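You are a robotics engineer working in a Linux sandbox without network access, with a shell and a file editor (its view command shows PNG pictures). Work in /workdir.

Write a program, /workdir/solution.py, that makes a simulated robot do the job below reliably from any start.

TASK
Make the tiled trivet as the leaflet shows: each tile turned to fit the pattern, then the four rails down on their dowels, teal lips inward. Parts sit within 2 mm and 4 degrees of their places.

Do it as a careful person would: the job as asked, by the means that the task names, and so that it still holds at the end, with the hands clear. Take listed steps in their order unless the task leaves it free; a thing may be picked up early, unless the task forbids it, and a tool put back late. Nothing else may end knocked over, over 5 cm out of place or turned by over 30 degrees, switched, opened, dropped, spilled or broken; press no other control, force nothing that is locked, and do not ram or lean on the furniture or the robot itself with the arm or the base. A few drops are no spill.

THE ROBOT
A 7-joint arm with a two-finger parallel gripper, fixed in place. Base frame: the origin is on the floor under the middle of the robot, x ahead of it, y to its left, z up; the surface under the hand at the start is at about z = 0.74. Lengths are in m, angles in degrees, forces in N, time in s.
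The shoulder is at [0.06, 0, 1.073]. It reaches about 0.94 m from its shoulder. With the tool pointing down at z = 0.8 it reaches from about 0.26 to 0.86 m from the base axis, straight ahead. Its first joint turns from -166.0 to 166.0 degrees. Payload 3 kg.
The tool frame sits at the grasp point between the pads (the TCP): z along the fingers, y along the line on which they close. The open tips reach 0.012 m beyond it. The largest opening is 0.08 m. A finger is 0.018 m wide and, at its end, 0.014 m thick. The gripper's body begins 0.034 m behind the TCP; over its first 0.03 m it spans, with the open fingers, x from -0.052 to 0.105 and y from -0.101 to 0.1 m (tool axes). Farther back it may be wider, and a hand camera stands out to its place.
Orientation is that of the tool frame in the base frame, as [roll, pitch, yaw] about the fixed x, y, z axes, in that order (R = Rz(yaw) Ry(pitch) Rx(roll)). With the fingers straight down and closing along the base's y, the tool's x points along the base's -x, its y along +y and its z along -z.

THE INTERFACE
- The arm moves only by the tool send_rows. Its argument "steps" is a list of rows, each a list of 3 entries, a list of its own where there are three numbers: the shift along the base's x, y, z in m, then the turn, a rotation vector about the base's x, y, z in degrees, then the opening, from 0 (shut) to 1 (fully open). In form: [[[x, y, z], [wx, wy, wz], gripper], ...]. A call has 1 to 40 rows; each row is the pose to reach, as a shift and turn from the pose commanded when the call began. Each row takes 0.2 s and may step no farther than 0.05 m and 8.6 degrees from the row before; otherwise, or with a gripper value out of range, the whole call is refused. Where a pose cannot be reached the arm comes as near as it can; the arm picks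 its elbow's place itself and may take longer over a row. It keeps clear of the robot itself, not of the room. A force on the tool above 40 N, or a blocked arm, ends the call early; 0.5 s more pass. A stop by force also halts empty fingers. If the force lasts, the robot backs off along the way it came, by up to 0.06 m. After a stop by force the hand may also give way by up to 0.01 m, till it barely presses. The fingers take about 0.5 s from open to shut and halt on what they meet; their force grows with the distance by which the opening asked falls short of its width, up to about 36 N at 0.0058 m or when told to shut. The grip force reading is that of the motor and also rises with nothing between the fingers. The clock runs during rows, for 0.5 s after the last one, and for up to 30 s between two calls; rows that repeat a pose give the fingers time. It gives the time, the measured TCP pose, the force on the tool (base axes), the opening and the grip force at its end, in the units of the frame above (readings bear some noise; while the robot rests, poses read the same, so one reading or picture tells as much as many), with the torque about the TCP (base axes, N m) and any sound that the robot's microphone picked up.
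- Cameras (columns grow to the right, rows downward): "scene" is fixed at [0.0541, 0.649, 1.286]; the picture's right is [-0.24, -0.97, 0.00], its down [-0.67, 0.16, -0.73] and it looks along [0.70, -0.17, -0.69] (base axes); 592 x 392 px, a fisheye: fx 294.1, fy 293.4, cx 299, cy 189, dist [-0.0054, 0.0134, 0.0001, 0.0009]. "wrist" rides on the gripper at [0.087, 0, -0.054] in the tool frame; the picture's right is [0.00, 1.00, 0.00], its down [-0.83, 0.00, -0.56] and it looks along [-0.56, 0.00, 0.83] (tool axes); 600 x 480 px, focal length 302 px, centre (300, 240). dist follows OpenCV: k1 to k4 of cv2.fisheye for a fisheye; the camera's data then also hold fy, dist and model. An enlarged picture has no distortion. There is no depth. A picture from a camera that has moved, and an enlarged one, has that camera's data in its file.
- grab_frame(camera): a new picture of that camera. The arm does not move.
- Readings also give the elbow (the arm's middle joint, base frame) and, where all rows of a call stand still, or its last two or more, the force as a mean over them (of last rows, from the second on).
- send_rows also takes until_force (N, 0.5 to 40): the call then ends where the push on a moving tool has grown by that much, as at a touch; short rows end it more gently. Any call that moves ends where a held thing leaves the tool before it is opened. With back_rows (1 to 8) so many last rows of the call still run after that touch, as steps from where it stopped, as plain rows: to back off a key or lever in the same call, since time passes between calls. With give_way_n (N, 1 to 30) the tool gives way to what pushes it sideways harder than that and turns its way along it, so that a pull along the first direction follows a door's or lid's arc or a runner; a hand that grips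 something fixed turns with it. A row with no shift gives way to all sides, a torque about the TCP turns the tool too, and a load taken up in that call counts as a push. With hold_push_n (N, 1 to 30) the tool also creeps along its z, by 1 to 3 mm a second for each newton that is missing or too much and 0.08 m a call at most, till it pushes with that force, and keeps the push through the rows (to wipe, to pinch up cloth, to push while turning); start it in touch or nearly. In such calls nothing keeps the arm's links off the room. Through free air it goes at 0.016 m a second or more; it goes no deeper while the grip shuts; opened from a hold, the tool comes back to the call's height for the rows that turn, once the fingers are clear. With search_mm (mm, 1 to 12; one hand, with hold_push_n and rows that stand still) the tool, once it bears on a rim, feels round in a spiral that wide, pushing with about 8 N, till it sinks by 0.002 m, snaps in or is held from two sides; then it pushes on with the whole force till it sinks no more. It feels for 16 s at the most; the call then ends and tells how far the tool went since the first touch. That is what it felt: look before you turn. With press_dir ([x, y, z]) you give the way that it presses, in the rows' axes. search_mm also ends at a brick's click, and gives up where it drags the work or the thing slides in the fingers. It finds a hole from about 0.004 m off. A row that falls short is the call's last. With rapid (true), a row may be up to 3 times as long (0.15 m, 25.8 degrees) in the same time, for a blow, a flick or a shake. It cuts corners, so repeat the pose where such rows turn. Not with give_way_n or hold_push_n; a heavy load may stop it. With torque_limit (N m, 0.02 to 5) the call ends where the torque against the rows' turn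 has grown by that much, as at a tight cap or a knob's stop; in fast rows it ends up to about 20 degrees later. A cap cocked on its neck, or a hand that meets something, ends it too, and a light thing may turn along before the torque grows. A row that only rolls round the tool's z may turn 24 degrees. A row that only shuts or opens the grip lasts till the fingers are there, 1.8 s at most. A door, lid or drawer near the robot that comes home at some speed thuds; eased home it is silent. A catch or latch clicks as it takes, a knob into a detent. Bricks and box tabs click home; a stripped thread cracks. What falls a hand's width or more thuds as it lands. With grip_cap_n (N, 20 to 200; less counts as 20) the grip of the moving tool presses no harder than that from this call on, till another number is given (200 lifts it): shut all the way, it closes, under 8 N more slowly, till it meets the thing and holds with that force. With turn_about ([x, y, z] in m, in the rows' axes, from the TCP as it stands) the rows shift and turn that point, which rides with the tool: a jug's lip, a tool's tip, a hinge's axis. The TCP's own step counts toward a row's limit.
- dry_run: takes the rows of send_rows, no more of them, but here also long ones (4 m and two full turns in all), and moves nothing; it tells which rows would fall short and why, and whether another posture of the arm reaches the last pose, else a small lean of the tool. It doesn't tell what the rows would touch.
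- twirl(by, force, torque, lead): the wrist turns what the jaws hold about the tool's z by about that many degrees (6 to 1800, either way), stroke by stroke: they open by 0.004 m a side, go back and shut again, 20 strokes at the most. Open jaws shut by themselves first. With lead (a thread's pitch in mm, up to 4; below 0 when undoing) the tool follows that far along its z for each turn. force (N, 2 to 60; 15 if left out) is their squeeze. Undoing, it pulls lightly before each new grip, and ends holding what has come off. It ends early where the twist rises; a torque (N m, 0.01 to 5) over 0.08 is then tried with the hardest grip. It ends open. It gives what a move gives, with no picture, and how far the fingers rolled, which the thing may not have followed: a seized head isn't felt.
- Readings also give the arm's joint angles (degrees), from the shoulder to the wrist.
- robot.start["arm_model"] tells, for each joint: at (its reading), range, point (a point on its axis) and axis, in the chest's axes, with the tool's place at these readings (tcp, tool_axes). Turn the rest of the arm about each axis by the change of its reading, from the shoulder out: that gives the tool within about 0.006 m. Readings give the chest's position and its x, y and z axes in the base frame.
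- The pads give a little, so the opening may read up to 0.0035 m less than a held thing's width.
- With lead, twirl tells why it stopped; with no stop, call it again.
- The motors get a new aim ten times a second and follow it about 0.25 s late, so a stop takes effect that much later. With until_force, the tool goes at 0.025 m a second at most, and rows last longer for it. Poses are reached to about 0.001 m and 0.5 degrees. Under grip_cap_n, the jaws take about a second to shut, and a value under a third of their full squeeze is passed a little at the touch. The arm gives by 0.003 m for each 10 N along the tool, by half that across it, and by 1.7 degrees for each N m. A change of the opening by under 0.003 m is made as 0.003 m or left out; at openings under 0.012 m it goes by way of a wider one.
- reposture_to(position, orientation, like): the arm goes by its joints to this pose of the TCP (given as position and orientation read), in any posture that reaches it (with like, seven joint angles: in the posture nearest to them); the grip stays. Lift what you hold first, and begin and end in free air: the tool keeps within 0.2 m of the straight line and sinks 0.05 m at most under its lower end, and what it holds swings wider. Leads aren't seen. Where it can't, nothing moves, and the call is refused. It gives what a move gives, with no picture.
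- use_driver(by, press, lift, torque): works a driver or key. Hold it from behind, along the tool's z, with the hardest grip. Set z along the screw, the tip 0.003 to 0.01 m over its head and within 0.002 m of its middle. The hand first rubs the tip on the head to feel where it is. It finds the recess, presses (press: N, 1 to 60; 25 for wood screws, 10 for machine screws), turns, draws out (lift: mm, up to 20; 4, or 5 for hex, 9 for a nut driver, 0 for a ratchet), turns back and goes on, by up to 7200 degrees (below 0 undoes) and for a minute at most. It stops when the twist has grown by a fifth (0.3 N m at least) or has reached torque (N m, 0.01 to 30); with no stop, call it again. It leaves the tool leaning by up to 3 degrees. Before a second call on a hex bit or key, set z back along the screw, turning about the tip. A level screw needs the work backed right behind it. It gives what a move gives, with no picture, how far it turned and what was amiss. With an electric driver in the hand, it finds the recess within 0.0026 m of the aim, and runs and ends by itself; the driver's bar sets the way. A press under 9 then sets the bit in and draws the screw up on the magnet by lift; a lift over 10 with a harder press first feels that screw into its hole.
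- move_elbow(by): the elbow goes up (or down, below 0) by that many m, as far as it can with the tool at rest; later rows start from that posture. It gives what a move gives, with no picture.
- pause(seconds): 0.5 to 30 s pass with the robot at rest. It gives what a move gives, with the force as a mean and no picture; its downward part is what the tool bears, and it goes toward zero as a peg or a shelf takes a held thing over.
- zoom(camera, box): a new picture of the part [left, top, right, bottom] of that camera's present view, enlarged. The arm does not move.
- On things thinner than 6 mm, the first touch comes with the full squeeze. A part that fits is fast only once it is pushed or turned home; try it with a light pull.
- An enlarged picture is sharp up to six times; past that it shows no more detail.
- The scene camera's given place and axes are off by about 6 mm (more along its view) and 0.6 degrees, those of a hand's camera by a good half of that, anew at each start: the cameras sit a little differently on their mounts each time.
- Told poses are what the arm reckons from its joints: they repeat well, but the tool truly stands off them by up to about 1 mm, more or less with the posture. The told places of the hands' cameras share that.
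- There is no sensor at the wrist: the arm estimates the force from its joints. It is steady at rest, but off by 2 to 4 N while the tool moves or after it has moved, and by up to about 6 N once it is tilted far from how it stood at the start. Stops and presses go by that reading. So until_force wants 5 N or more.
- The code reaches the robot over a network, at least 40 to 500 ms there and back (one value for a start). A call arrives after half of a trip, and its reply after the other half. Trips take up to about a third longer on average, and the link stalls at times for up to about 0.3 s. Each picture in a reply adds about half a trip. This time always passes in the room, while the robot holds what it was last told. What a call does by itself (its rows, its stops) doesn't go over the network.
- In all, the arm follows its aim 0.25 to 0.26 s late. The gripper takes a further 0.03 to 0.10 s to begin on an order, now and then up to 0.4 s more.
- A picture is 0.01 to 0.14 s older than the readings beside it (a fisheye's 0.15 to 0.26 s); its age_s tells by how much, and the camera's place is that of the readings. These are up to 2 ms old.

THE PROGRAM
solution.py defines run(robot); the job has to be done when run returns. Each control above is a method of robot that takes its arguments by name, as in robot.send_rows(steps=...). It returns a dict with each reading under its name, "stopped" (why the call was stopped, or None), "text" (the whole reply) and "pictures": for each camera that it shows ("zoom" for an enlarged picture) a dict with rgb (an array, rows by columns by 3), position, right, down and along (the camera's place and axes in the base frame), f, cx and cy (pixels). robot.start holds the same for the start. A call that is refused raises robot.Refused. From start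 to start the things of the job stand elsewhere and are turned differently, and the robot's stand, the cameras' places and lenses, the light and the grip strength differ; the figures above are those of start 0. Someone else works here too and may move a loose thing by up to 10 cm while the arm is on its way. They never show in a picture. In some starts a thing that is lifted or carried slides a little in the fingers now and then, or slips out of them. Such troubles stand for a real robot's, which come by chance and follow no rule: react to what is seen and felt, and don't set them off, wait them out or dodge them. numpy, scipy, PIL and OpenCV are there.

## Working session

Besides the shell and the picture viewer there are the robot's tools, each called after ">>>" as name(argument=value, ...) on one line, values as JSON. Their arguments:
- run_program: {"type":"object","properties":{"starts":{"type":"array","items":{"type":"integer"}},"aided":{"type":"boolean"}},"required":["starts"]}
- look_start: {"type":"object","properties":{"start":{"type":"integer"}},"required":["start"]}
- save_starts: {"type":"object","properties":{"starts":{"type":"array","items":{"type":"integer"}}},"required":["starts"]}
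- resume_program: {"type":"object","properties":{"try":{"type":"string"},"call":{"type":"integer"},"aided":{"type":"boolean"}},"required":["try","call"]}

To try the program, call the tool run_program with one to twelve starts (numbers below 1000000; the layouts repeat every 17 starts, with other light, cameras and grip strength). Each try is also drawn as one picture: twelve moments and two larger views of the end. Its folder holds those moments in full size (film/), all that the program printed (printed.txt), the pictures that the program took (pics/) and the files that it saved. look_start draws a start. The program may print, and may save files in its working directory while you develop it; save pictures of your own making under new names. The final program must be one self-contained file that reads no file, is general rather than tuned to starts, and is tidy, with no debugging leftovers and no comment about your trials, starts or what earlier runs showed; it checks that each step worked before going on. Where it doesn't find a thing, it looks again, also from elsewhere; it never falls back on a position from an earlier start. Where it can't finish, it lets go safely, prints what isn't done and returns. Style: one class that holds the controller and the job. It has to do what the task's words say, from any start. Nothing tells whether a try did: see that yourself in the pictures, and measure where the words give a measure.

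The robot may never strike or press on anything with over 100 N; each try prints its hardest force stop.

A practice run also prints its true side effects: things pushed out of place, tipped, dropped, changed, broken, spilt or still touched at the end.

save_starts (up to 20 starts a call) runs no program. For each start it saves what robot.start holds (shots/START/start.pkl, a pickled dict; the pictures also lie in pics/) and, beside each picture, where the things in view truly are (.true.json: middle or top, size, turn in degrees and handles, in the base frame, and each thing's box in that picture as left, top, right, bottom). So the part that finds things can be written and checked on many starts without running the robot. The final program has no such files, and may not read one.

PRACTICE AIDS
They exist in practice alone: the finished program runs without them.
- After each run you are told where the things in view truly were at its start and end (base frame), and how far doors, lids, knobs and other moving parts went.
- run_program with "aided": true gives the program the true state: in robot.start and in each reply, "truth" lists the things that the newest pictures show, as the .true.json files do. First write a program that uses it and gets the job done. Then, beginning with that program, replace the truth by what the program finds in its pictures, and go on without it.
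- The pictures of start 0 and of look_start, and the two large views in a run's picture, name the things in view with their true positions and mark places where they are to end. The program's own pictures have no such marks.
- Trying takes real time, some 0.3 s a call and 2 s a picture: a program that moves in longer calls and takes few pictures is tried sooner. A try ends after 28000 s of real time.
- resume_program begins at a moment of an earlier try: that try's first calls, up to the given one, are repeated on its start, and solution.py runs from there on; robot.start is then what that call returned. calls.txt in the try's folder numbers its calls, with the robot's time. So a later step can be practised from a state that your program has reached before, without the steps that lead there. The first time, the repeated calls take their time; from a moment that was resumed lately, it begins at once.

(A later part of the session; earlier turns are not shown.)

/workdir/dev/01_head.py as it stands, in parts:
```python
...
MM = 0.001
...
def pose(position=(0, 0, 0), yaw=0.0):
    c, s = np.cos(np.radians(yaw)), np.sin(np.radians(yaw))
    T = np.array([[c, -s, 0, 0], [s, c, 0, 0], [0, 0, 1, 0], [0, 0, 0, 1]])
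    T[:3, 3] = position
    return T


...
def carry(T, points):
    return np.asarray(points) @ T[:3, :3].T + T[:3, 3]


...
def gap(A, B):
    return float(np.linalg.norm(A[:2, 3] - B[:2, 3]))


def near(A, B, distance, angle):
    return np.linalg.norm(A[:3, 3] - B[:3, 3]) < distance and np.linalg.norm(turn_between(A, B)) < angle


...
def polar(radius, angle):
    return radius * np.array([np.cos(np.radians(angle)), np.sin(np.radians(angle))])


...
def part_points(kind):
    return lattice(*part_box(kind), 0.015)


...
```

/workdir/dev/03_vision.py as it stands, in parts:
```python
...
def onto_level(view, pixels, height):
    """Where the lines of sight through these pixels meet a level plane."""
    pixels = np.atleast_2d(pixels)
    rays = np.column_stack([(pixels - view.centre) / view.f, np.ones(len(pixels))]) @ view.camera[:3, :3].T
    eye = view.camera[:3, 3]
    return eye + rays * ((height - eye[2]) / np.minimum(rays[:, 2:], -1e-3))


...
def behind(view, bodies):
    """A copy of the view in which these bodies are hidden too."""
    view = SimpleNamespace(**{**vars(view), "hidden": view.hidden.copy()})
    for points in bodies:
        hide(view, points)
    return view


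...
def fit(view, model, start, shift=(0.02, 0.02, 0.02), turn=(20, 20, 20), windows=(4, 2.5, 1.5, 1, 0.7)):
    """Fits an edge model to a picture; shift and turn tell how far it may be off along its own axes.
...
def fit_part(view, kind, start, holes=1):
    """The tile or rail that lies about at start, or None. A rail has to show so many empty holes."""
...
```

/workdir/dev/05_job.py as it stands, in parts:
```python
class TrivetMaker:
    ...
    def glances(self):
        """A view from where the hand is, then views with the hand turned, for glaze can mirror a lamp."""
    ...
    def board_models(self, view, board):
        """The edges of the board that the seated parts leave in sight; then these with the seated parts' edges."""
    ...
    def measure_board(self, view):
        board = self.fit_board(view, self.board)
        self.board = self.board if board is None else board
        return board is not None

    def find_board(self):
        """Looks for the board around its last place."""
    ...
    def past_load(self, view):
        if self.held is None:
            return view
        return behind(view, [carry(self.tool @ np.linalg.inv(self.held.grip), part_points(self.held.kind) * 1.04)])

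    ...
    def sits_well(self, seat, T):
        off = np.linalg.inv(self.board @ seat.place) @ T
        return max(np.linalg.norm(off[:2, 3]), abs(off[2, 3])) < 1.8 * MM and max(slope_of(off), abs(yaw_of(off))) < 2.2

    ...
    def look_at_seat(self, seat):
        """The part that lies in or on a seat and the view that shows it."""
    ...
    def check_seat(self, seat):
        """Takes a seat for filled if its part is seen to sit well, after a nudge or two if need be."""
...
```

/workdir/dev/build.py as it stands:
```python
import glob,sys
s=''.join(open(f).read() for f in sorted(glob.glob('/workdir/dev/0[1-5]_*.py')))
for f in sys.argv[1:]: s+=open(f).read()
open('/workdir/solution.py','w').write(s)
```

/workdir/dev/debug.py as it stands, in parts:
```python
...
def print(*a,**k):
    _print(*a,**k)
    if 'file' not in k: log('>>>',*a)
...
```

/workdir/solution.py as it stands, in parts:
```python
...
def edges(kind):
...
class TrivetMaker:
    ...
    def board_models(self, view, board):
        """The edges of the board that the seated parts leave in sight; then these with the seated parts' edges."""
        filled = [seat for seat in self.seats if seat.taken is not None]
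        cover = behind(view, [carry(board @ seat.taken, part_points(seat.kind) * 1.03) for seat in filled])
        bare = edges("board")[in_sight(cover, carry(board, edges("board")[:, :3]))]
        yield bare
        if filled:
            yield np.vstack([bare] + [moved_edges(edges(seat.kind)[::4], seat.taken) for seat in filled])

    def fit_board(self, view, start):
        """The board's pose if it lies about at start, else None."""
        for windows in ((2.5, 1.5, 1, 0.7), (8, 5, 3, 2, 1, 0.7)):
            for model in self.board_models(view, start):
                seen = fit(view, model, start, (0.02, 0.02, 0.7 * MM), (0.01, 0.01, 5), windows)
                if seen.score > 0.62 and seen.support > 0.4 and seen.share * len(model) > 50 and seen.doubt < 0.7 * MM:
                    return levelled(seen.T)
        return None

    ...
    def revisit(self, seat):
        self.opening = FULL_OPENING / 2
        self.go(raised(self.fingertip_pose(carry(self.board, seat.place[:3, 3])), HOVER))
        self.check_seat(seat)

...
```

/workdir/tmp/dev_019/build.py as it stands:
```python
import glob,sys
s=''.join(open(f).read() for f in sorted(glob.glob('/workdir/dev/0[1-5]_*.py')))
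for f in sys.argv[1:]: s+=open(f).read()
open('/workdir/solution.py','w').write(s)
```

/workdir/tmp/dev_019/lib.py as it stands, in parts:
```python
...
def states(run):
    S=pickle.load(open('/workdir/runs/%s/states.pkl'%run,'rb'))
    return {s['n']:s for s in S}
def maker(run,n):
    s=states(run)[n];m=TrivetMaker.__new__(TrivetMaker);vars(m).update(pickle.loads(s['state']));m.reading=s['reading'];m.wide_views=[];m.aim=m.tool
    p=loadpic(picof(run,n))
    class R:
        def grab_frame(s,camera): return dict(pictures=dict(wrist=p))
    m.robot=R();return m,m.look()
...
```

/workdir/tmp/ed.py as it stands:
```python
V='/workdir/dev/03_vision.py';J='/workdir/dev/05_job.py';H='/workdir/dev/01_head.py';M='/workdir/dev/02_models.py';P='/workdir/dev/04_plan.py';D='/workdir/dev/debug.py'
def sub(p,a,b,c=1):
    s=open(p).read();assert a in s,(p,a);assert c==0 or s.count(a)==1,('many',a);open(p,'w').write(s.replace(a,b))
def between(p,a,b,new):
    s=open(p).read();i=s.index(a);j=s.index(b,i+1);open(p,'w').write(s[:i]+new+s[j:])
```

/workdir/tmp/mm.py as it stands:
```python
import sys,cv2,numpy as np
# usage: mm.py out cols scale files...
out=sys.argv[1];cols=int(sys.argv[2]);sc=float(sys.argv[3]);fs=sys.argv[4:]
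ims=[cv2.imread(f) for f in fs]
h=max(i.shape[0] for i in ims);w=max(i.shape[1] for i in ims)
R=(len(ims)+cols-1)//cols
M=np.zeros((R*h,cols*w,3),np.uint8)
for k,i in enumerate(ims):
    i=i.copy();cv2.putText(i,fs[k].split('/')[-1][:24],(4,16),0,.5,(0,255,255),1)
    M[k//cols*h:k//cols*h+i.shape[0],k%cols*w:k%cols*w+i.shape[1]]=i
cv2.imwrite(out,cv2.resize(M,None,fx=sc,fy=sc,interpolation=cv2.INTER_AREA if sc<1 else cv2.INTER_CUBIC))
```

View /workdir/tmp/o.png

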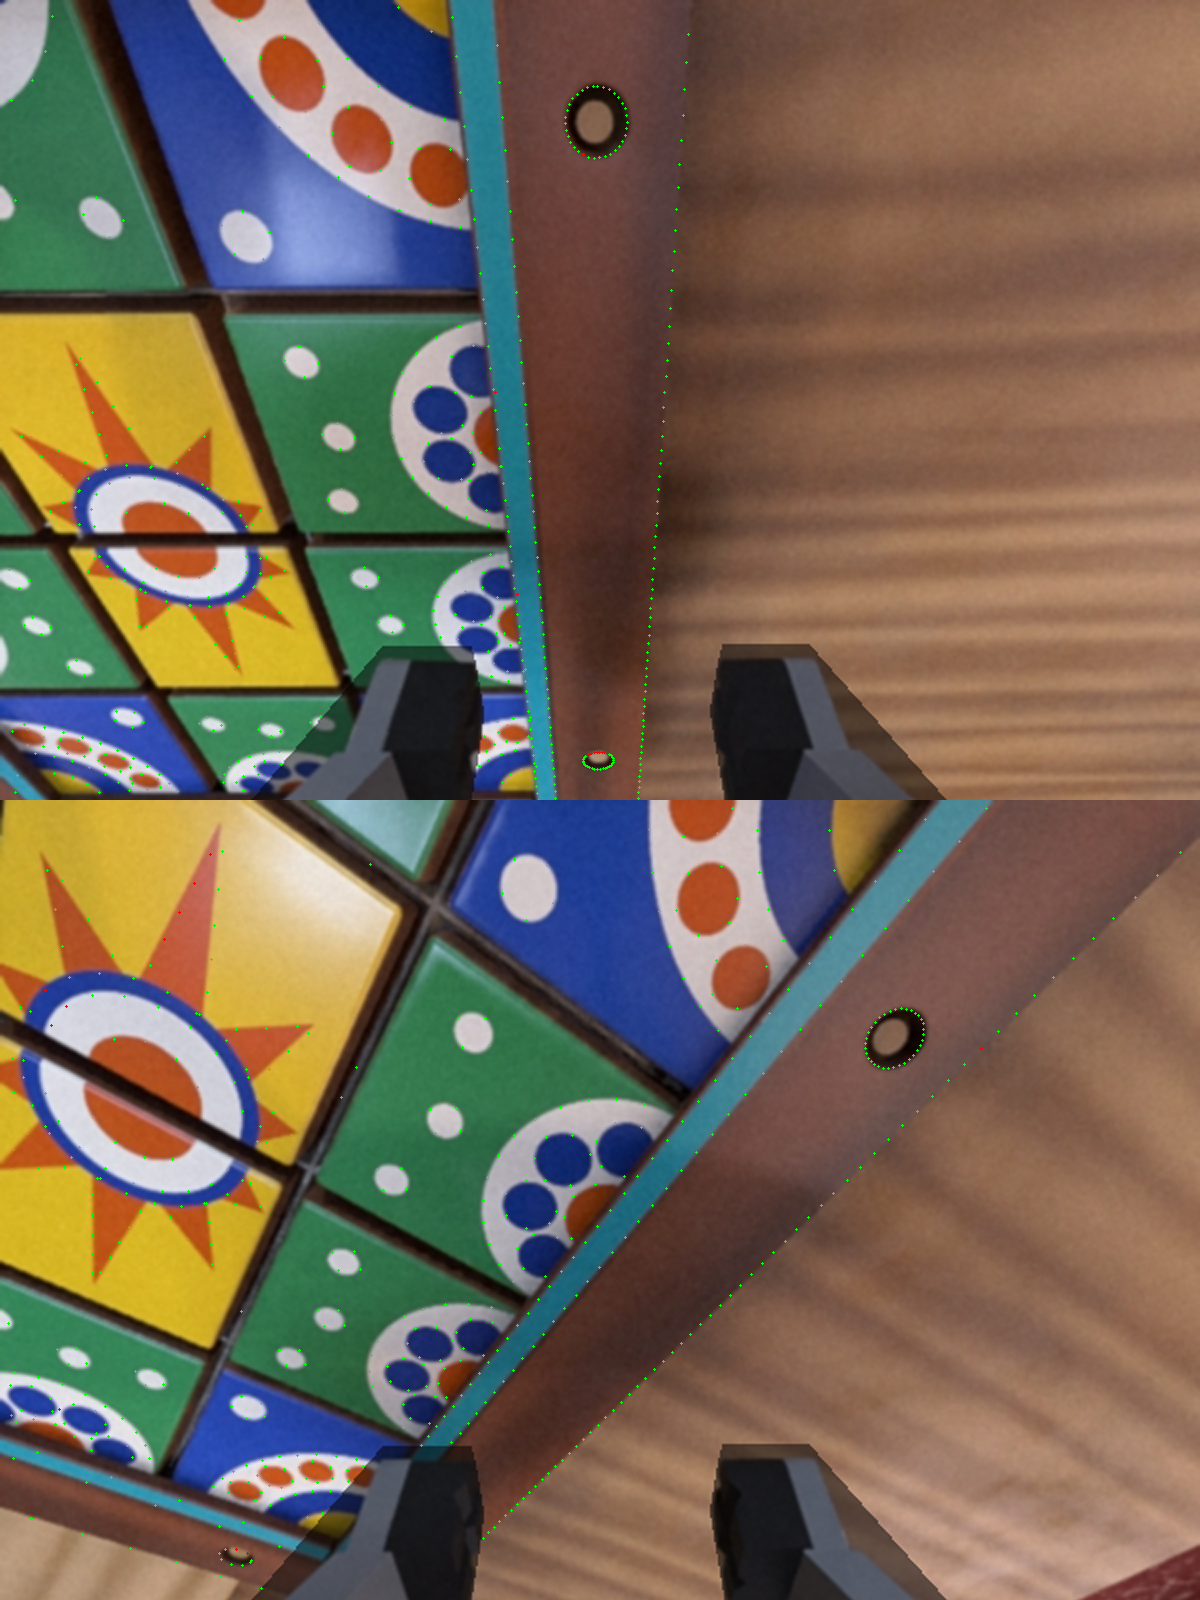

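```bash
cd /workdir && python - <<'EOF'
import sys;sys.path.insert(0,'/workdir/tmp')
from ed import *
between(J,'    def look_at_seat(self, seat):','    def check_seat(self, seat):','''    def look_at_seat(self, seat):
        """The part that lies in or on a seat and the view that shows it; a vague view alone doesn't fault it."""
        sighting = None
        for view in self.glances():
            if self.measure_board(behind(view, [carry(self.board @ seat.place, part_points(seat.kind) * 1.1)])):
                part = fit_part(view, seat.kind, self.board @ seat.place, holes=0)
                if part is not None:
                    sighting = part, view
                    if part.doubt < 0.6 * MM or self.sits_well(seat, part.T):
                        break
        if sighting is None:
            self.find_board()
            raise RuntimeError("it is not to be seen in its place")
        return sighting

''')
EOF
cat dev/debug.py; python dev/build.py dev/debug.py
```

```text
# ---- development only
import time, pickle, traceback
np.set_printoptions(suppress=True, linewidth=200)
def desc(T):
    e=Rotation.from_matrix(T[:3,:3]).as_euler('xyz',degrees=True)
    return '(%.1f %.1f %.1f | %.1f %.1f %.2f)'%(*(T[:3,3]*1e3),*e)
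def tdesc(T): return '(%.1f %.1f %.1f | y%.0f s%.0f)'%(*(T[:3,3]*1e3),yaw_of(T),slope_of(T))
LOG=open('log.txt','w');STATES=[]
def log(*a): print(*a,file=LOG,flush=True)
_print=print
def print(*a,**k):
    _print(*a,**k)
    if 'file' not in k: log('>>>',*a)
class Spy:
    def __init__(s,r): s.r=r;s.start=r.start;s.Refused=r.Refused;s.n=0
    def __getattr__(s,name):
        def call(**k):
            s.n+=1
            try: rep=getattr(s.r,name)(**k)
            except s.r.Refused as e: log('   #%d REFUSED'%s.n,name,e);raise
            extra=''
            if 'time' not in rep: log('   #%d %s'%(s.n,name));return rep
            if name=='send_rows': extra='n%d d%s w%s g%.2f %s'%(len(k['steps']),np.round(np.array(k['steps'][-1][0])*1e3,1),np.round(k['steps'][-1][1],1),k['steps'][-1][2],{a:b for a,b in k.items() if a!='steps'} or '')
            snd=[l for l in rep['text'].split('\n') if 'sound' in l or 'hear' in l or 'click' in l or 'thud' in l]
            log('   #%d t%.0f %s %s -> %s q%s F%s w%.4f %s %s'%(s.n,rep['time'],name,extra,np.round(np.array(rep['position'])*1e3,1),np.round(rep['joint angles']).astype(int),rep['ft_force'],rep['grip_width'],(rep['stopped'] or '')[:110],snd or ''))
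            return rep
        return call
def wrapm(name,after):
    f=getattr(TrivetMaker,name)
    def g(self,*a,**k):
        t=time.process_time();r=f(self,*a,**k);log(name,after(self,r,*a,**k),'cpu %.1f'%(time.process_time()-t));return r
    setattr(TrivetMaker,name,g)
def parts(s): return '; '.join('%s%s d%.2f'%(p.kind[:2],desc(p.T),p.doubt*1e3) for p in s.loose)
wrapm('survey',lambda s,r:(desc(s.board),s.stand is not None and desc(s.stand)))
wrapm('calibrate_camera',lambda s,r:(np.round(s.mount[:3]*1e3,2),np.round(np.degrees(s.mount[3:]),2),desc(s.board)))
wrapm('find_parts',lambda s,r:(s.stand is not None and desc(s.stand),parts(s),[(desc(m.T),m.high) for m in s.mats]))
wrapm('take_stock',lambda s,r,*a:(len(s.loose),len(r)))
wrapm('second_choice',lambda s,r,*a:bool(r))
wrapm('best_grasp',lambda s,r,ps,seat:r and (r.part.kind,desc(r.part.T),'grip',tdesc(r.grip),'cost %.1f q %s'%(r.cost,np.round(r.posture.joints))))
wrapm('take',lambda s,r,plan,seat:(desc(plan.part.T),'grip',desc(s.held.grip)))
wrapm('measure_grip',lambda s,r,v:(r,desc(s.held.grip)))
wrapm('measure_board',lambda s,r,v:(r,desc(s.board)))
wrapm('sits_well',lambda s,r,seat,T:(r,desc(np.linalg.inv(s.board@seat.place)@T)))
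wrapm('press',lambda s,r,*a:r)
wrapm('free_spot',lambda s,r:tdesc(r))
wrapm('review',lambda s,r:r)
wrapm('find_board',lambda s,r:(r,desc(s.board)))
_cal=calibrate
def calibrate(v,b):
    r=_cal(v,b);log('calibrate',r and (np.round(r[0][:3]*1e3,2),np.round(np.degrees(r[0][3:]),2),desc(r[1])));return r
_fit=fit
def fit(view,model,start,*a,**k):
    r=_fit(view,model,start,*a,**k)
    if len(a)>1 and a[0][2]==.7*MM: log('   boardfit score %.2f support %.2f n %d doubt %.2f'%(r.score,r.support,r.share*len(model),r.doubt*1e3))
    return r
_rel=TrivetMaker.release
def release(s):
    if s.board is not None:
        P=np.linalg.inv(s.board)@s.tool@np.linalg.inv(s.held.grip);seat=min(s.seats,key=lambda q:gap(q.place,P));log('release at',desc(np.linalg.inv(seat.place)@P))
    _rel(s)
TrivetMaker.release=release
_look=TrivetMaker.look
def look(s):
    v=_look(s);STATES.append(dict(n=s.robot.n,state=pickle.dumps({k:x for k,x in vars(s).items() if k not in('robot','wide_views','reading','troubles')}),reading={k:x for k,x in s.reading.items() if k!='pictures'}));return v
TrivetMaker.look=look
_note=TrivetMaker.note
def note(s,reading,*a):
    _note(s,reading,*a)
    if getattr(s,'stand',None) is not None:
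        p=s.posture();r=s.arm_room(p);h=clearance(carry(s.tool,s.hand_points()),s.leaflet_blocks())
        if min(r,h)<.025: log('   ROOM arm %.0f hand %.0f'%(r*1e3,h*1e3))
TrivetMaker.note=note
wrapm('go_by_joints',lambda s,r,g,p,w:(tdesc(g),np.round(p.joints),w))
wrapm('drag',lambda s,r,p:(desc(p.T),parts(s)))
wrapm('draw_board',lambda s,r:(desc(s.board),s.overreach()))
wrapm('nudge',lambda s,r,*a:r)
def run(robot):
    m=TrivetMaker(Spy(robot))
    try: m.make()
    except Exception: log(traceback.format_exc());raise
    else:
        try:
            m.opening=FULL_OPENING
            for v in m.views_of(m.board[:3,3],0.36,1): pass
        except Exception: log(traceback.format_exc())
    finally: pickle.dump(STATES,open('states.pkl','wb'));log('cpu total',time.process_time())
```

>>> run_program(starts=[1016])

```text
start 1016: the program ran to its end; ended at 578 s after 309 calls; force stops 0; side effects: none; picture: runs/039_start1016/film.png
truly, at the start (base frame, m): blue tile middle [0.493, -0.283, 0.754], turned 2.0 degrees; green tile middle [0.649, -0.205, 0.754], turned 0.0 degrees; green tile middle [0.649, -0.127, 0.754], turned 177.0 degrees; blue tile middle [0.57, -0.095, 0.754], turned -15.0 degrees; green tile middle [0.742, -0.318, 0.754], turned 93.0 degrees; yellow tile middle [0.571, -0.283, 0.754], turned -2.0 degrees; yellow tile middle [0.649, -0.283, 0.754], turned 88.0 degrees; green tile middle [0.727, -0.205, 0.754], turned -2.0 degrees; blue tile middle [0.567, -0.216, 0.754], turned 179.0 degrees; green tile middle [0.493, -0.127, 0.754], turned 88.0 degrees; green tile middle [0.745, -0.128, 0.754], turned -68.0 degrees; blue tile middle [0.493, -0.205, 0.754], turned -178.0 degrees; long rail middle [0.635,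 0.307, 0.756], turned 175.0 degrees; long rail middle [0.645, 0.426, 0.756], turned 175.0 degrees; short rail middle [0.64, 0.366, 0.756], turned 175.0 degrees; short rail middle [0.65, 0.486, 0.756], turned 175.0 degrees
truly, at the end (base frame, m): blue tile middle [0.752, 0.158, 0.765], turned -180.0 degrees; green tile middle [0.7, 0.002, 0.765], turned 0.0 degrees; green tile middle [0.7, 0.157, 0.765], turned -180.0 degrees; blue tile middle [0.648, 0.158, 0.765], turned -90.0 degrees; green tile middle [0.649, 0.105, 0.765], turned -90.0 degrees; yellow tile middle [0.7, 0.106, 0.765], turned 180.0 degrees; yellow tile middle [0.7, 0.054, 0.765], turned 0.0 degrees; green tile middle [0.648, 0.054, 0.765], turned -90.0 degrees; blue tile middle [0.648, 0.002, 0.765], turned 0.0 degrees; green tile middle [0.752, 0.106, 0.765], turned 90.0 degrees; green tile middle [0.752, 0.054, 0.765], turned 90.0 degrees; blue tile middle [0.752, 0.002, 0.765], turned 90.0 degrees; long rail middle [0.789, 0.08, 0.767], turned 90.0 degrees; long rail middle [0.612, 0.08, 0.767], turned -90.0 degrees; short rail middle [0.7, 0.194, 0.767], turned -180.0 degrees; short rail middle [0.7, -0.035, 0.767], turned 0.0 degrees
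yellow tile: in place
yellow tile: in place
green tile: in place
green tile: in place
green tile: in place
green tile: in place
green tile: in place
green tile: in place
blue tile: in place
blue tile: in place
blue tile: in place
blue tile: in place
short rail: in place
short rail: in place
long rail: the part met something on the way down
long rail: in place
long rail: in place
The trivet is made.
```

```bash
cd /workdir && grep -E "boardfit|>>>|sits_well|measure_board" runs/039_start1016/log.txt | cut -c1-110 | tail -90; echo; for r in runs/03[349]*/log.txt runs/02[67]*/log.txt; do echo $r $(grep -c "measure_board (False" $r) $(grep -c "measure_board (True" $r); done
```

```text
sits_well (np.True_, '(0.1 0.2 0.1 | -0.1 -0.3 -0.42)') cpu 0.0
>>> blue tile: in place
   boardfit score 0.96 support 0.92 n 49 doubt 0.30
   boardfit score 0.70 support 0.69 n 288 doubt 0.12
measure_board (True, '(700.9 80.6 760.4 | 0.0 0.0 89.89)') cpu 0.0
   boardfit score 0.97 support 0.93 n 34 doubt 0.32
   boardfit score 0.70 support 0.69 n 267 doubt 0.13
measure_board (True, '(700.9 80.5 760.5 | 0.0 0.0 89.81)') cpu 0.0
   boardfit score 0.82 support 0.76 n 85 doubt 0.92
   boardfit score 0.64 support 0.61 n 444 doubt 0.14
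measure_board (True, '(700.9 80.5 760.6 | 0.0 0.0 89.89)') cpu 0.0
sits_well (np.True_, '(-0.2 -0.4 0.2 | 0.2 -0.2 -0.17)') cpu 0.0
sits_well (np.True_, '(-0.2 -0.4 0.2 | 0.2 -0.2 -0.17)') cpu 0.0
>>> blue tile: in place
   boardfit score 0.94 support 0.83 n 33 doubt 1.19
   boardfit score 0.85 support 0.84 n 276 doubt 0.07
measure_board (True, '(700.7 79.7 760.3 | 0.0 0.0 90.00)') cpu 0.1
   boardfit score 0.90 support 0.83 n 30 doubt 1.34
   boardfit score 0.84 support 0.83 n 247 doubt 0.07
measure_board (True, '(700.7 79.7 760.2 | 0.0 0.0 90.00)') cpu 0.0
   boardfit score 0.81 support 0.76 n 63 doubt 0.90
   boardfit score 0.79 support 0.77 n 376 doubt 0.08
measure_board (True, '(701.0 79.9 760.3 | 0.0 0.0 90.04)') cpu 0.0
sits_well (np.True_, '(-0.6 0.1 0.5 | 0.1 0.1 0.23)') cpu 0.0
sits_well (np.True_, '(-0.6 0.1 0.5 | 0.1 0.1 0.23)') cpu 0.0
>>> blue tile: in place
   boardfit score 0.91 support 0.85 n 159 doubt 0.21
measure_board (True, '(700.1 80.7 760.2 | 0.0 0.0 90.08)') cpu 0.0
   boardfit score 0.81 support 0.74 n 21 doubt 0.59
   boardfit score 0.91 support 0.89 n 257 doubt 0.09
measure_board (True, '(700.7 79.7 760.3 | 0.0 0.0 89.94)') cpu 0.1
   boardfit score 0.83 support 0.70 n 18 doubt 0.92
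   boardfit score 0.90 support 0.88 n 249 doubt 0.09
measure_board (True, '(700.7 79.7 760.3 | 0.0 0.0 89.93)') cpu 0.0
   boardfit score 0.92 support 0.85 n 24 doubt 0.47
   boardfit score 0.91 support 0.90 n 324 doubt 0.09
measure_board (True, '(700.6 79.9 760.2 | 0.0 0.0 89.93)') cpu 0.0
sits_well (np.True_, '(0.7 -0.4 0.6 | -0.1 -0.1 0.17)') cpu 0.0
sits_well (np.True_, '(0.7 -0.4 0.6 | -0.1 -0.1 0.17)') cpu 0.0
>>> short rail: in place
   boardfit score 1.00 support 0.95 n 24 doubt 0.51
   boardfit score 0.83 support 0.83 n 269 doubt 0.08
measure_board (True, '(700.3 80.9 760.1 | 0.0 0.0 89.95)') cpu 0.1
   boardfit score 1.00 support 1.00 n 22 doubt 0.55
   boardfit score 0.82 support 0.82 n 251 doubt 0.09
measure_board (True, '(700.3 80.9 760.0 | 0.0 0.0 89.96)') cpu 0.0
   boardfit score 1.00 support 0.99 n 26 doubt 0.49
   boardfit score 0.84 support 0.84 n 325 doubt 0.09
measure_board (True, '(700.4 81.0 760.1 | 0.0 0.0 89.98)') cpu 0.0
sits_well (np.True_, '(0.0 -0.6 -0.6 | 0.8 0.1 0.27)') cpu 0.0
sits_well (np.True_, '(0.0 -0.6 -0.6 | 0.8 0.1 0.27)') cpu 0.0
>>> short rail: in place
   boardfit score 0.00 support 0.00 n 0 doubt inf
   boardfit score 0.81 support 0.80 n 303 doubt 0.07
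measure_board (True, '(700.8 80.2 760.9 | 0.0 0.0 89.98)') cpu 0.0
   boardfit score 0.00 support 0.00 n 0 doubt inf
   boardfit score 0.78 support 0.78 n 293 doubt 0.08
measure_board (True, '(700.6 80.2 760.9 | 0.0 0.0 89.97)') cpu 0.0
>>> long rail: the part met something on the way down
   boardfit score 0.00 support 0.00 n 0 doubt inf
   boardfit score 0.78 support 0.78 n 306 doubt 0.08
measure_board (True, '(700.4 80.4 760.6 | 0.0 0.0 89.94)') cpu 0.0
   boardfit score 0.00 support 0.00 n 0 doubt inf
   boardfit score 0.78 support 0.78 n 290 doubt 0.08
measure_board (True, '(700.7 80.1 760.9 | 0.0 0.0 89.93)') cpu 0.0
   boardfit score 0.00 support 0.00 n 0 doubt inf
   boardfit score 0.72 support 0.72 n 389 doubt 0.08
measure_board (True, '(700.6 80.2 760.7 | 0.0 0.0 89.98)') cpu 0.0
sits_well (np.True_, '(-0.1 -0.2 -0.6 | -0.2 0.1 0.05)') cpu 0.0
sits_well (np.True_, '(-0.1 -0.2 -0.6 | -0.2 0.1 0.05)') cpu 0.0
>>> long rail: in place
   boardfit score 0.00 support 0.00 n 0 doubt inf
   boardfit score 0.65 support 0.65 n 303 doubt 0.09
measure_board (True, '(699.9 79.7 759.7 | 0.0 0.0 90.24)') cpu 0.0
   boardfit score 0.00 support 0.00 n 0 doubt inf
   boardfit score 0.67 support 0.67 n 299 doubt 0.09
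measure_board (True, '(699.8 79.7 759.4 | 0.0 0.0 90.12)') cpu 0.0
   boardfit score 0.00 support 0.00 n 0 doubt inf
   boardfit score 0.67 support 0.67 n 378 doubt 0.10
measure_board (True, '(699.8 79.9 759.7 | 0.0 0.0 90.13)') cpu 0.0
sits_well (np.True_, '(0.5 -0.5 0.6 | -0.0 -0.1 -0.04)') cpu 0.0
sits_well (np.True_, '(0.5 -0.5 0.6 | -0.0 -0.1 -0.04)') cpu 0.0
>>> long rail: in place
   boardfit score 0.74 support 0.72 n 35 doubt 0.69
   boardfit score 0.90 support 0.88 n 805 doubt 0.12
measure_board (True, '(701.0 80.7 759.9 | 0.0 0.0 89.91)') cpu 0.1
   boardfit score 0.76 support 0.74 n 25 doubt 0.69
   boardfit score 0.92 support 0.91 n 852 doubt 0.10
measure_board (True, '(700.4 80.8 759.9 | 0.0 0.0 89.96)') cpu 0.1
>>> The trivet is made.

runs/033_start32/log.txt 0 0
runs/034_start32/log.txt 0 54
runs/034_start49/log.txt 0 57
runs/039_start1016/log.txt 1 53
runs/026_start72/log.txt 0 64
runs/026_start73/log.txt 0 57
runs/026_start77/log.txt 0 77
runs/026_start80/log.txt 0 53
runs/027_start74/log.txt 1 73
runs/027_start78/log.txt 30 155
runs/027_start79/log.txt 9 52
```

```bash
cd /workdir && cat > tmp/bf.py <<'EOF'
import sys,os;sys.path.insert(0,'/workdir/dev')
from lib import *
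rng=np.random.default_rng(0)
def one(run):
    good=[];bad=[]
    S=states(run);ns=list(S)
    for n in ns[14::2]:
        try: m,v=maker(run,n)
        except Exception as e: continue
        if m.board is None or not any(s.taken is not None for s in m.seats): continue
        v=m.past_load(v)
        if np.linalg.norm(onto_level(v,v.centre,m.board[2,3])[0]-m.board[:3,3])>.18: continue
        def fits(start):
            for windows in ((2.5, 1.5, 1, 0.7), (8, 5, 3, 2, 1, 0.7)):
                for k,model in enumerate(m.board_models(v,start)):
                    s=fit(v,model,start,(0.02,0.02,0.7*MM),(0.01,0.01,5),windows)
                    if s.support>.4 and s.share*len(model)>50 and s.doubt<.7*MM: yield s,k
        f=list(fits(m.board))
        if not f: continue
        ref=max(f,key=lambda a:a[0].score)[0];good.append(ref.score)
        if ref.score<.55: continue
        for _ in range(4):
            st=m.board@pose((*polar(rng.uniform(.004,.06),rng.uniform(0,360)),0),rng.uniform(-4,4))
            for s,k in fits(st):
                if not near(s.T,ref.T,2*MM,1): bad.append((round(s.score,2),k,round(gap(s.T,ref.T)*1e3)))
    return run,np.round(np.sort(good)[:8],2),len(good),sorted(bad)[::-1][:8]
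if __name__=='__main__':
    from multiprocessing import Pool
    for o in Pool(2).imap(one,['039_start1016','027_start78','027_start79','034_start49','026_start77','026_start72']): print(o,flush=True)
EOF
OMP_NUM_THREADS=1 timeout 570 python tmp/bf.py; grep -B4 "measure_board (False" runs/027_start79/log.txt | grep boardfit | head -30
```

```text
('039_start1016', array([0.58, 0.63, 0.66, 0.7 , 0.7 , 0.7 , 0.74, 0.77]), 31, [(0.63, 0, 13), (0.58, 0, 6), (0.55, 0, 34), (0.51, 0, 7), (0.49, 0, 14)])
('027_start78', array([0.72, 0.74, 0.75, 0.76, 0.77, 0.77, 0.77, 0.78]), 61, [(0.82, 0, 4), (0.7, 0, 12), (0.63, 0, 4), (0.61, 0, 11), (0.61, 0, 7), (0.59, 0, 54), (0.58, 0, 14), (0.58, 0, 7)])
('027_start79', array([0.81, 0.81, 0.84, 0.84, 0.85, 0.86, 0.87, 0.87]), 34, [(0.58, 0, 6), (0.57, 0, 23), (0.57, 0, 20), (0.56, 0, 30), (0.56, 0, 13), (0.56, 0, 4), (0.55, 0, 11), (0.54, 0, 30)])
('034_start49', array([0.79, 0.8 , 0.81, 0.81, 0.82, 0.82, 0.83, 0.83]), 29, [(0.69, 0, 15), (0.62, 0, 37), (0.6, 0, 26), (0.55, 0, 6), (0.55, 0, 4), (0.5, 0, 27), (0.5, 0, 22), (0.49, 0, 51)])
('026_start77', array([0.75, 0.76, 0.77, 0.79, 0.81, 0.82, 0.83, 0.83]), 32, [(0.64, 0, 25), (0.63, 0, 16), (0.63, 0, 8), (0.6, 0, 20), (0.57, 0, 52), (0.57, 0, 52), (0.54, 0, 23), (0.53, 0, 7)])
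('026_start72', array([0.8 , 0.8 , 0.81, 0.81, 0.85, 0.86, 0.86, 0.86]), 32, [(0.68, 1, 52), (0.68, 0, 52), (0.64, 0, 9), (0.55, 0, 23), (0.55, 0, 5), (0.49, 1, 43), (0.49, 0, 53), (0.49, 0, 43)])
   boardfit score 0.92 support 0.87 n 222 doubt 0.74
   boardfit score 0.86 support 0.83 n 278 doubt 0.70
   boardfit score 0.92 support 0.87 n 222 doubt 0.74
   boardfit score 0.86 support 0.83 n 278 doubt 0.70
   boardfit score 0.00 support 0.00 n 0 doubt inf
   boardfit score 0.00 support 0.00 n 0 doubt inf
   boardfit score 0.00 support 0.00 n 0 doubt inf
   boardfit score 0.00 support 0.00 n 0 doubt inf
   boardfit score 0.00 support 0.00 n 0 doubt inf
   boardfit score 0.00 support 0.00 n 0 doubt inf
   boardfit score 0.00 support 0.00 n 0 doubt inf
   boardfit score 0.00 support 0.00 n 0 doubt inf
   boardfit score 0.00 support 0.00 n 0 doubt inf
   boardfit score 0.00 support 0.00 n 0 doubt inf
   boardfit score 0.00 support 0.00 n 0 doubt inf
   boardfit score 0.00 support 0.00 n 0 doubt inf
   boardfit score 0.00 support 0.00 n 0 doubt inf
   boardfit score 0.00 support 0.00 n 0 doubt inf
   boardfit score 0.00 support 0.00 n 0 doubt inf
   boardfit score 0.00 support 0.00 n 0 doubt inf
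   boardfit score 0.00 support 0.00 n 0 doubt inf
   boardfit score 0.00 support 0.00 n 0 doubt inf
   boardfit score 0.00 support 0.00 n 0 doubt inf
   boardfit score 0.00 support 0.00 n 0 doubt inf
   boardfit score 0.00 support 0.00 n 0 doubt inf
   boardfit score 0.00 support 0.00 n 0 doubt inf
   boardfit score 0.00 support 0.00 n 0 doubt inf
   boardfit score 0.00 support 0.00 n 0 doubt inf
   boardfit score 0.00 support 0.00 n 0 doubt inf
   boardfit score 0.00 support 0.00 n 0 doubt inf
```

```bash
cd /workdir && python - <<'EOF'
import sys;sys.path.insert(0,'/workdir/tmp')
from ed import *
sub(J,'''        """The edges of the board that the seated parts leave in sight; then these with the seated parts' edges."""
''','''        """The edges of the board that the seated parts leave in sight; then these with the seated parts' edges.

        Each comes with the score that it has to reach, which allows for the play of the parts in their seats.
        """
''')
sub(J,"        yield bare\n","        yield bare, 0.62\n")
sub(J,"seat.taken) for seat in filled])\n\n    def fit_board","seat.taken) for seat in filled]), 0.52\n\n    def fit_board")
sub(J,"for model in self.board_models(view, start):","for model, least in self.board_models(view, start):")
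sub(J,"if seen.score > 0.62 and seen.support > 0.4 and seen.share * len(model) > 50 and seen.doubt < 0.7 * MM:",
 "if seen.score > least and seen.support > 0.4 and seen.share * len(model) > 50 and seen.doubt < 0.7 * MM:")
EOF
python dev/build.py && awk 'length>120' solution.py; diff tmp/final_v3.py solution.py; cp solution.py tmp/final_v4.py; python -c "import solution"; rm -rf __pycache__
cat > tmp/judge.py <<'EOF'
# measures a pasted truth list against the pattern
import re,sys,numpy as np
def judge(text):
    P=[(k,np.array(eval(p)),float(t)) for k,p,t in re.findall(r'(\w+ \w+) middle (\[[^\]]*\]), turned (-?[\d.]+)',text)]
    R=[p for k,p,t in P if 'rail' in k];c=np.mean(R,0)[:2]
    s=[p for k,p,t in P if k=='short rail'];l=[p for k,p,t in P if k=='long rail']
    ax=(s[0]-s[1])[:2];yaw=np.degrees(np.arctan2(ax[1],ax[0]));ax/=np.linalg.norm(ax);ay=np.array([-ax[1],ax[0]])
    want=[('yellow tile',-26,0,0),('yellow tile',26,0,180),('green tile',78,0,0),('green tile',-78,0,180)]
    want+=[('green tile',x,52*y,90*y) for y in(1,-1) for x in(-26,26)]
    want+=[('blue tile',78*x,52*y,np.degrees(np.arctan2(y,x))-45) for y in(1,-1) for x in(-1,1)]
    want+=[('short rail',114.4,0,90),('short rail',-114.4,0,270),('long rail',0,88.4,180),('long rail',0,-88.4,0)]
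    out=[]
    for k,x,y,t in want:
        q=min((a for a in P if a[0]==k),key=lambda a:np.linalg.norm(a[1][:2]-c-(x*ax+y*ay)/1e3))
        out.append((k,np.linalg.norm(q[1][:2]-c-(x*ax+y*ay)/1e3)*1e3,abs(q[1][2]-(.765 if 'tile' in k else .767))*1e3,(q[2]-yaw-t+180)%360-180))
    return out
for line in sys.stdin:
    if 'middle' in line:
        o=judge(line);print(line.split(':')[0],len(o),'parts; worst xy %.1f mm, z %.1f mm; turn offsets'%(max(a[1] for a in o),max(a[2] for a in o)),{k:sorted({round(a[3]) for a in o if a[0]==k}) for k in dict.fromkeys(a[0] for a in o)})
EOF
```

```text
1340c1340,1343
<         """The edges of the board that the seated parts leave in sight; then these with the seated parts' edges."""
---
>         """The edges of the board that the seated parts leave in sight; then these with the seated parts' edges.
> 
>         Each comes with the score that it has to reach, which allows for the play of the parts in their seats.
>         """
1344c1347
<         yield bare
---
>         yield bare, 0.62
1346c1349
<             yield np.vstack([bare] + [moved_edges(edges(seat.kind)[::4], seat.taken) for seat in filled])
---
>             yield np.vstack([bare] + [moved_edges(edges(seat.kind)[::4], seat.taken) for seat in filled]), 0.52
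1351c1354
<             for model in self.board_models(view, start):
---
>             for model, least in self.board_models(view, start):
1353c1356
<                 if seen.score > 0.62 and seen.support > 0.4 and seen.share * len(model) > 50 and seen.doubt < 0.7 * MM:
---
>                 if seen.score > least and seen.support > 0.4 and seen.share * len(model) > 50 and seen.doubt < 0.7 * MM:
1687c1690,1691
<         """The part that lies in or on a seat and the view that shows it."""
---
>         """The part that lies in or on a seat and the view that shows it; a vague view alone doesn't fault it."""
>         sighting = None
1692,1694c1696,1702
<                     return part, view
<         self.find_board()
<         raise RuntimeError("it is not to be seen in its place")
---
>                     sighting = part, view
>                     if part.doubt < 0.6 * MM or self.sits_well(seat, part.T):
>                         break
>         if sighting is None:
>             self.find_board()
>             raise RuntimeError("it is not to be seen in its place")
>         return sighting
```

>>> run_program(starts=[1019,1020,1021,1022])

```text
start 1019: the program ran to its end; ended at 586 s after 300 calls; force stops 0; side effects: none; picture: runs/040_start1019/film.png
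truly, at the start (base frame, m): blue tile middle [0.619, 0.148, 0.754], turned 47.0 degrees; green tile middle [0.675, 0.314, 0.754], turned 45.0 degrees; green tile middle [0.619, 0.369, 0.754], turned -138.0 degrees; blue tile middle [0.564, 0.314, 0.754], turned -136.0 degrees; green tile middle [0.81, 0.342, 0.753], turned 5.0 degrees; yellow tile middle [0.675, 0.204, 0.754], turned 43.0 degrees; yellow tile middle [0.73, 0.259, 0.754], turned 133.0 degrees; green tile middle [0.736, 0.4, 0.754], turned 135.0 degrees; blue tile middle [0.619, 0.259, 0.754], turned 138.0 degrees; green tile middle [0.509, 0.259, 0.754], turned 133.0 degrees; green tile middle [0.675, 0.45, 0.754], turned -100.0 degrees; blue tile middle [0.564, 0.204, 0.754], turned -133.0 degrees; long rail middle [0.311, 0.642, 0.756], turned -130.0 degrees; long rail middle [0.22, 0.72, 0.756], turned -130.0 degrees; short rail middle [0.266, 0.681, 0.756], turned -130.0 degrees; short rail middle [0.19, 0.797, 0.756], turned -110.0 degrees
truly, at the end (base frame, m): blue tile middle [0.491, 0.644, 0.765], turned -135.0 degrees; green tile middle [0.565, 0.496, 0.765], turned 45.0 degrees; green tile middle [0.491, 0.496, 0.765], turned -45.0 degrees; blue tile middle [0.528, 0.459, 0.765], turned 45.0 degrees; green tile middle [0.528, 0.607, 0.765], turned 135.0 degrees; yellow tile middle [0.527, 0.533, 0.765], turned 45.0 degrees; yellow tile middle [0.491, 0.57, 0.765], turned -135.0 degrees; green tile middle [0.564, 0.57, 0.765], turned 135.0 degrees; blue tile middle [0.417, 0.57, 0.765], turned -45.0 degrees; green tile middle [0.453, 0.533, 0.765], turned -45.0 degrees; green tile middle [0.454, 0.607, 0.765], turned -135.0 degrees; blue tile middle [0.601, 0.533, 0.765], turned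 135.0 degrees; long rail middle [0.447, 0.489, 0.767], turned -45.0 degrees; long rail middle [0.571, 0.614, 0.767], turned 135.0 degrees; short rail middle [0.428, 0.633, 0.767], turned -135.0 degrees; short rail middle [0.59, 0.471, 0.767], turned 45.0 degrees
yellow tile: in place
yellow tile: in place
green tile: the green tile slipped out of the fingers
green tile: in place
green tile: in place
green tile: in place
green tile: in place
green tile: in place
green tile: in place
blue tile: in place
blue tile: in place
blue tile: in place
blue tile: in place
short rail: in place
short rail: in place
long rail: in place
long rail: in place
The trivet is made.

start 1020: the program ran to its end; ended at 551 s after 293 calls; force stops 0; side effects: none; picture: runs/040_start1020/film.png
truly, at the start (base frame, m): blue tile middle [0.658, 0.1, 0.754], turned -142.0 degrees; green tile middle [0.734, 0.265, 0.754], turned -58.0 degrees; green tile middle [0.655, 0.334, 0.754], turned -138.0 degrees; blue tile middle [0.575, 0.295, 0.754], turned -103.0 degrees; green tile middle [0.849, 0.248, 0.753], turned 21.0 degrees; yellow tile middle [0.71, 0.168, 0.754], turned 43.0 degrees; yellow tile middle [0.794, 0.191, 0.753], turned -27.0 degrees; green tile middle [0.795, 0.345, 0.754], turned 134.0 degrees; blue tile middle [0.655, 0.224, 0.754], turned 138.0 degrees; green tile middle [0.544, 0.224, 0.754], turned 133.0 degrees; green tile middle [0.721, 0.365, 0.754], turned 44.0 degrees; blue tile middle [0.6, 0.168, 0.754], turned -133.0 degrees; long rail middle [0.353, 0.613, 0.756], turned 33.0 degrees; long rail middle [0.296, 0.753, 0.756], turned 44.0 degrees; short rail middle [0.295, 0.667, 0.756], turned -137.0 degrees; short rail middle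 [0.213, 0.754, 0.756], turned -137.0 degrees
truly, at the end (base frame, m): blue tile middle [0.527, 0.608, 0.765], turned -135.0 degrees; green tile middle [0.489, 0.571, 0.765], turned -135.0 degrees; green tile middle [0.526, 0.462, 0.765], turned -45.0 degrees; blue tile middle [0.452, 0.535, 0.765], turned -45.0 degrees; green tile middle [0.563, 0.572, 0.765], turned 135.0 degrees; yellow tile middle [0.563, 0.498, 0.765], turned 45.0 degrees; yellow tile middle [0.526, 0.535, 0.765], turned -135.0 degrees; green tile middle [0.6, 0.535, 0.765], turned 135.0 degrees; blue tile middle [0.563, 0.424, 0.765], turned 45.0 degrees; green tile middle [0.489, 0.498, 0.765], turned -45.0 degrees; green tile middle [0.6, 0.461, 0.765], turned 45.0 degrees; blue tile middle [0.636, 0.498, 0.765], turned 135.0 degrees; long rail middle [0.482, 0.454, 0.767], turned -45.0 degrees; long rail middle [0.607, 0.579, 0.767], turned 135.0 degrees; short rail middle [0.463, 0.597, 0.767], turned -135.0 degrees; short rail middle [0.625, 0.435, 0.767], turned 45.0 degrees
yellow tile: in place
yellow tile: in place
green tile: in place
green tile: the green tile slipped out of the fingers
green tile: in place
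green tile: in place
green tile: in place
green tile: in place
green tile: in place
blue tile: in place
blue tile: in place
blue tile: in place
blue tile: in place
short rail: in place
short rail: in place
long rail: in place
long rail: in place
The trivet is made.

start 1021: the program ran to its end; ended at 607 s after 352 calls; force stops 0; side effects: none; picture: runs/040_start1021/film.png
truly, at the start (base frame, m): blue tile middle [0.496, -0.388, 0.754], turned 2.0 degrees; green tile middle [0.652, -0.31, 0.754], turned 0.0 degrees; green tile middle [0.652, -0.232, 0.754], turned 177.0 degrees; blue tile middle [0.574, -0.232, 0.754], turned 180.0 degrees; green tile middle [0.86, -0.365, 0.745], turned 83.0 degrees; yellow tile middle [0.574, -0.388, 0.754], turned -2.0 degrees; yellow tile middle [0.704, -0.417, 0.754], turned 24.0 degrees; green tile middle [0.73, -0.31, 0.754], turned -2.0 degrees; blue tile middle [0.574, -0.31, 0.754], turned 93.0 degrees; green tile middle [0.496, -0.232, 0.754], turned 88.0 degrees; green tile middle [0.73, -0.232, 0.754], turned -177.0 degrees; blue tile middle [0.496, -0.31, 0.754], turned -178.0 degrees; long rail middle [0.634, 0.184, 0.756], turned -172.0 degrees; long rail middle [0.618, 0.303, 0.756], turned -172.0 degrees; short rail middle [0.626, 0.243, 0.756], turned -172.0 degrees; short rail middle [0.61, 0.362, 0.756], turned -172.0 degrees
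truly, at the end (base frame, m): blue tile middle [0.752, 0.058, 0.765], turned -180.0 degrees; green tile middle [0.7, 0.057, 0.765], turned 180.0 degrees; green tile middle [0.648, -0.046, 0.765], turned -90.0 degrees; blue tile middle [0.648, -0.098, 0.765], turned 0.0 degrees; green tile middle [0.752, 0.005, 0.765], turned 90.0 degrees; yellow tile middle [0.7, 0.006, 0.765], turned 180.0 degrees; yellow tile middle [0.7, -0.046, 0.765], turned 0.0 degrees; green tile middle [0.7, -0.098, 0.765], turned 0.0 degrees; blue tile middle [0.648, 0.058, 0.765], turned -90.0 degrees; green tile middle [0.752, -0.046, 0.765], turned 90.0 degrees; green tile middle [0.648, 0.006, 0.765], turned -90.0 degrees; blue tile middle [0.752, -0.099, 0.765], turned 90.0 degrees; long rail middle [0.789, -0.02, 0.767], turned 90.0 degrees; long rail middle [0.612, -0.02, 0.767], turned -90.0 degrees; short rail middle [0.7, 0.094, 0.767], turned 180.0 degrees; short rail middle [0.7, -0.135, 0.767], turned 0.0 degrees
yellow tile: in place
yellow tile: in place
green tile: in place
green tile: in place
green tile: in place
green tile: in place
green tile: in place
green tile: in place
blue tile: in place
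blue tile: in place
blue tile: in place
blue tile: in place
short rail: in place
short rail: in place
long rail: it didn't settle into its place
long rail: the part met something on the way down
long rail: in place
long rail: in place
The trivet is made.

start 1022: the program ran to its end; ended at 511 s after 296 calls; force stops 0; side effects: none; picture: runs/040_start1022/film.png
truly, at the start (base frame, m): blue tile middle [0.493, -0.383, 0.754], turned 2.0 degrees; green tile middle [0.649, -0.305, 0.754], turned 0.0 degrees; green tile middle [0.649, -0.227, 0.754], turned 177.0 degrees; blue tile middle [0.571, -0.227, 0.754], turned 179.0 degrees; green tile middle [0.78, -0.367, 0.75], turned -3.0 degrees; yellow tile middle [0.571, -0.383, 0.754], turned -2.0 degrees; yellow tile middle [0.686, -0.417, 0.754], turned 137.0 degrees; green tile middle [0.727, -0.305, 0.754], turned -2.0 degrees; blue tile middle [0.571, -0.305, 0.754], turned 93.0 degrees; green tile middle [0.49, -0.185, 0.753], turned -140.0 degrees; green tile middle [0.724, -0.212, 0.754], turned -173.0 degrees; blue tile middle [0.489, -0.266, 0.754], turned 120.0 degrees; long rail middle [0.666, 0.176, 0.756], turned -171.0 degrees; long rail middle [0.646, 0.294, 0.756], turned -171.0 degrees; short rail middle [0.656, 0.235, 0.756], turned -171.0 degrees; short rail middle [0.636, 0.353, 0.756], turned -171.0 degrees
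truly, at the end (base frame, m): blue tile middle [0.752, -0.098, 0.765], turned 91.0 degrees; green tile middle [0.7, 0.058, 0.765], turned 180.0 degrees; green tile middle [0.648, -0.046, 0.765], turned -90.0 degrees; blue tile middle [0.648, -0.098, 0.765], turned 0.0 degrees; green tile middle [0.752, 0.006, 0.765], turned 90.0 degrees; yellow tile middle [0.7, -0.046, 0.765], turned 0.0 degrees; yellow tile middle [0.7, 0.006, 0.765], turned -180.0 degrees; green tile middle [0.7, -0.098, 0.765], turned 0.0 degrees; blue tile middle [0.648, 0.058, 0.765], turned -90.0 degrees; green tile middle [0.752, -0.046, 0.765], turned 90.0 degrees; green tile middle [0.648, 0.006, 0.765], turned -90.0 degrees; blue tile middle [0.752, 0.058, 0.765], turned -180.0 degrees; long rail middle [0.789, -0.02, 0.767], turned 90.0 degrees; long rail middle [0.612, -0.02, 0.767], turned -90.0 degrees; short rail middle [0.7, -0.135, 0.767], turned 0.0 degrees; short rail middle [0.7, 0.094, 0.767], turned -180.0 degrees
yellow tile: in place
yellow tile: in place
green tile: in place
green tile: in place
green tile: in place
green tile: in place
green tile: in place
green tile: in place
blue tile: in place
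blue tile: in place
blue tile: in place
blue tile: in place
short rail: in place
short rail: in place
long rail: in place
long rail: in place
The trivet is made.
```

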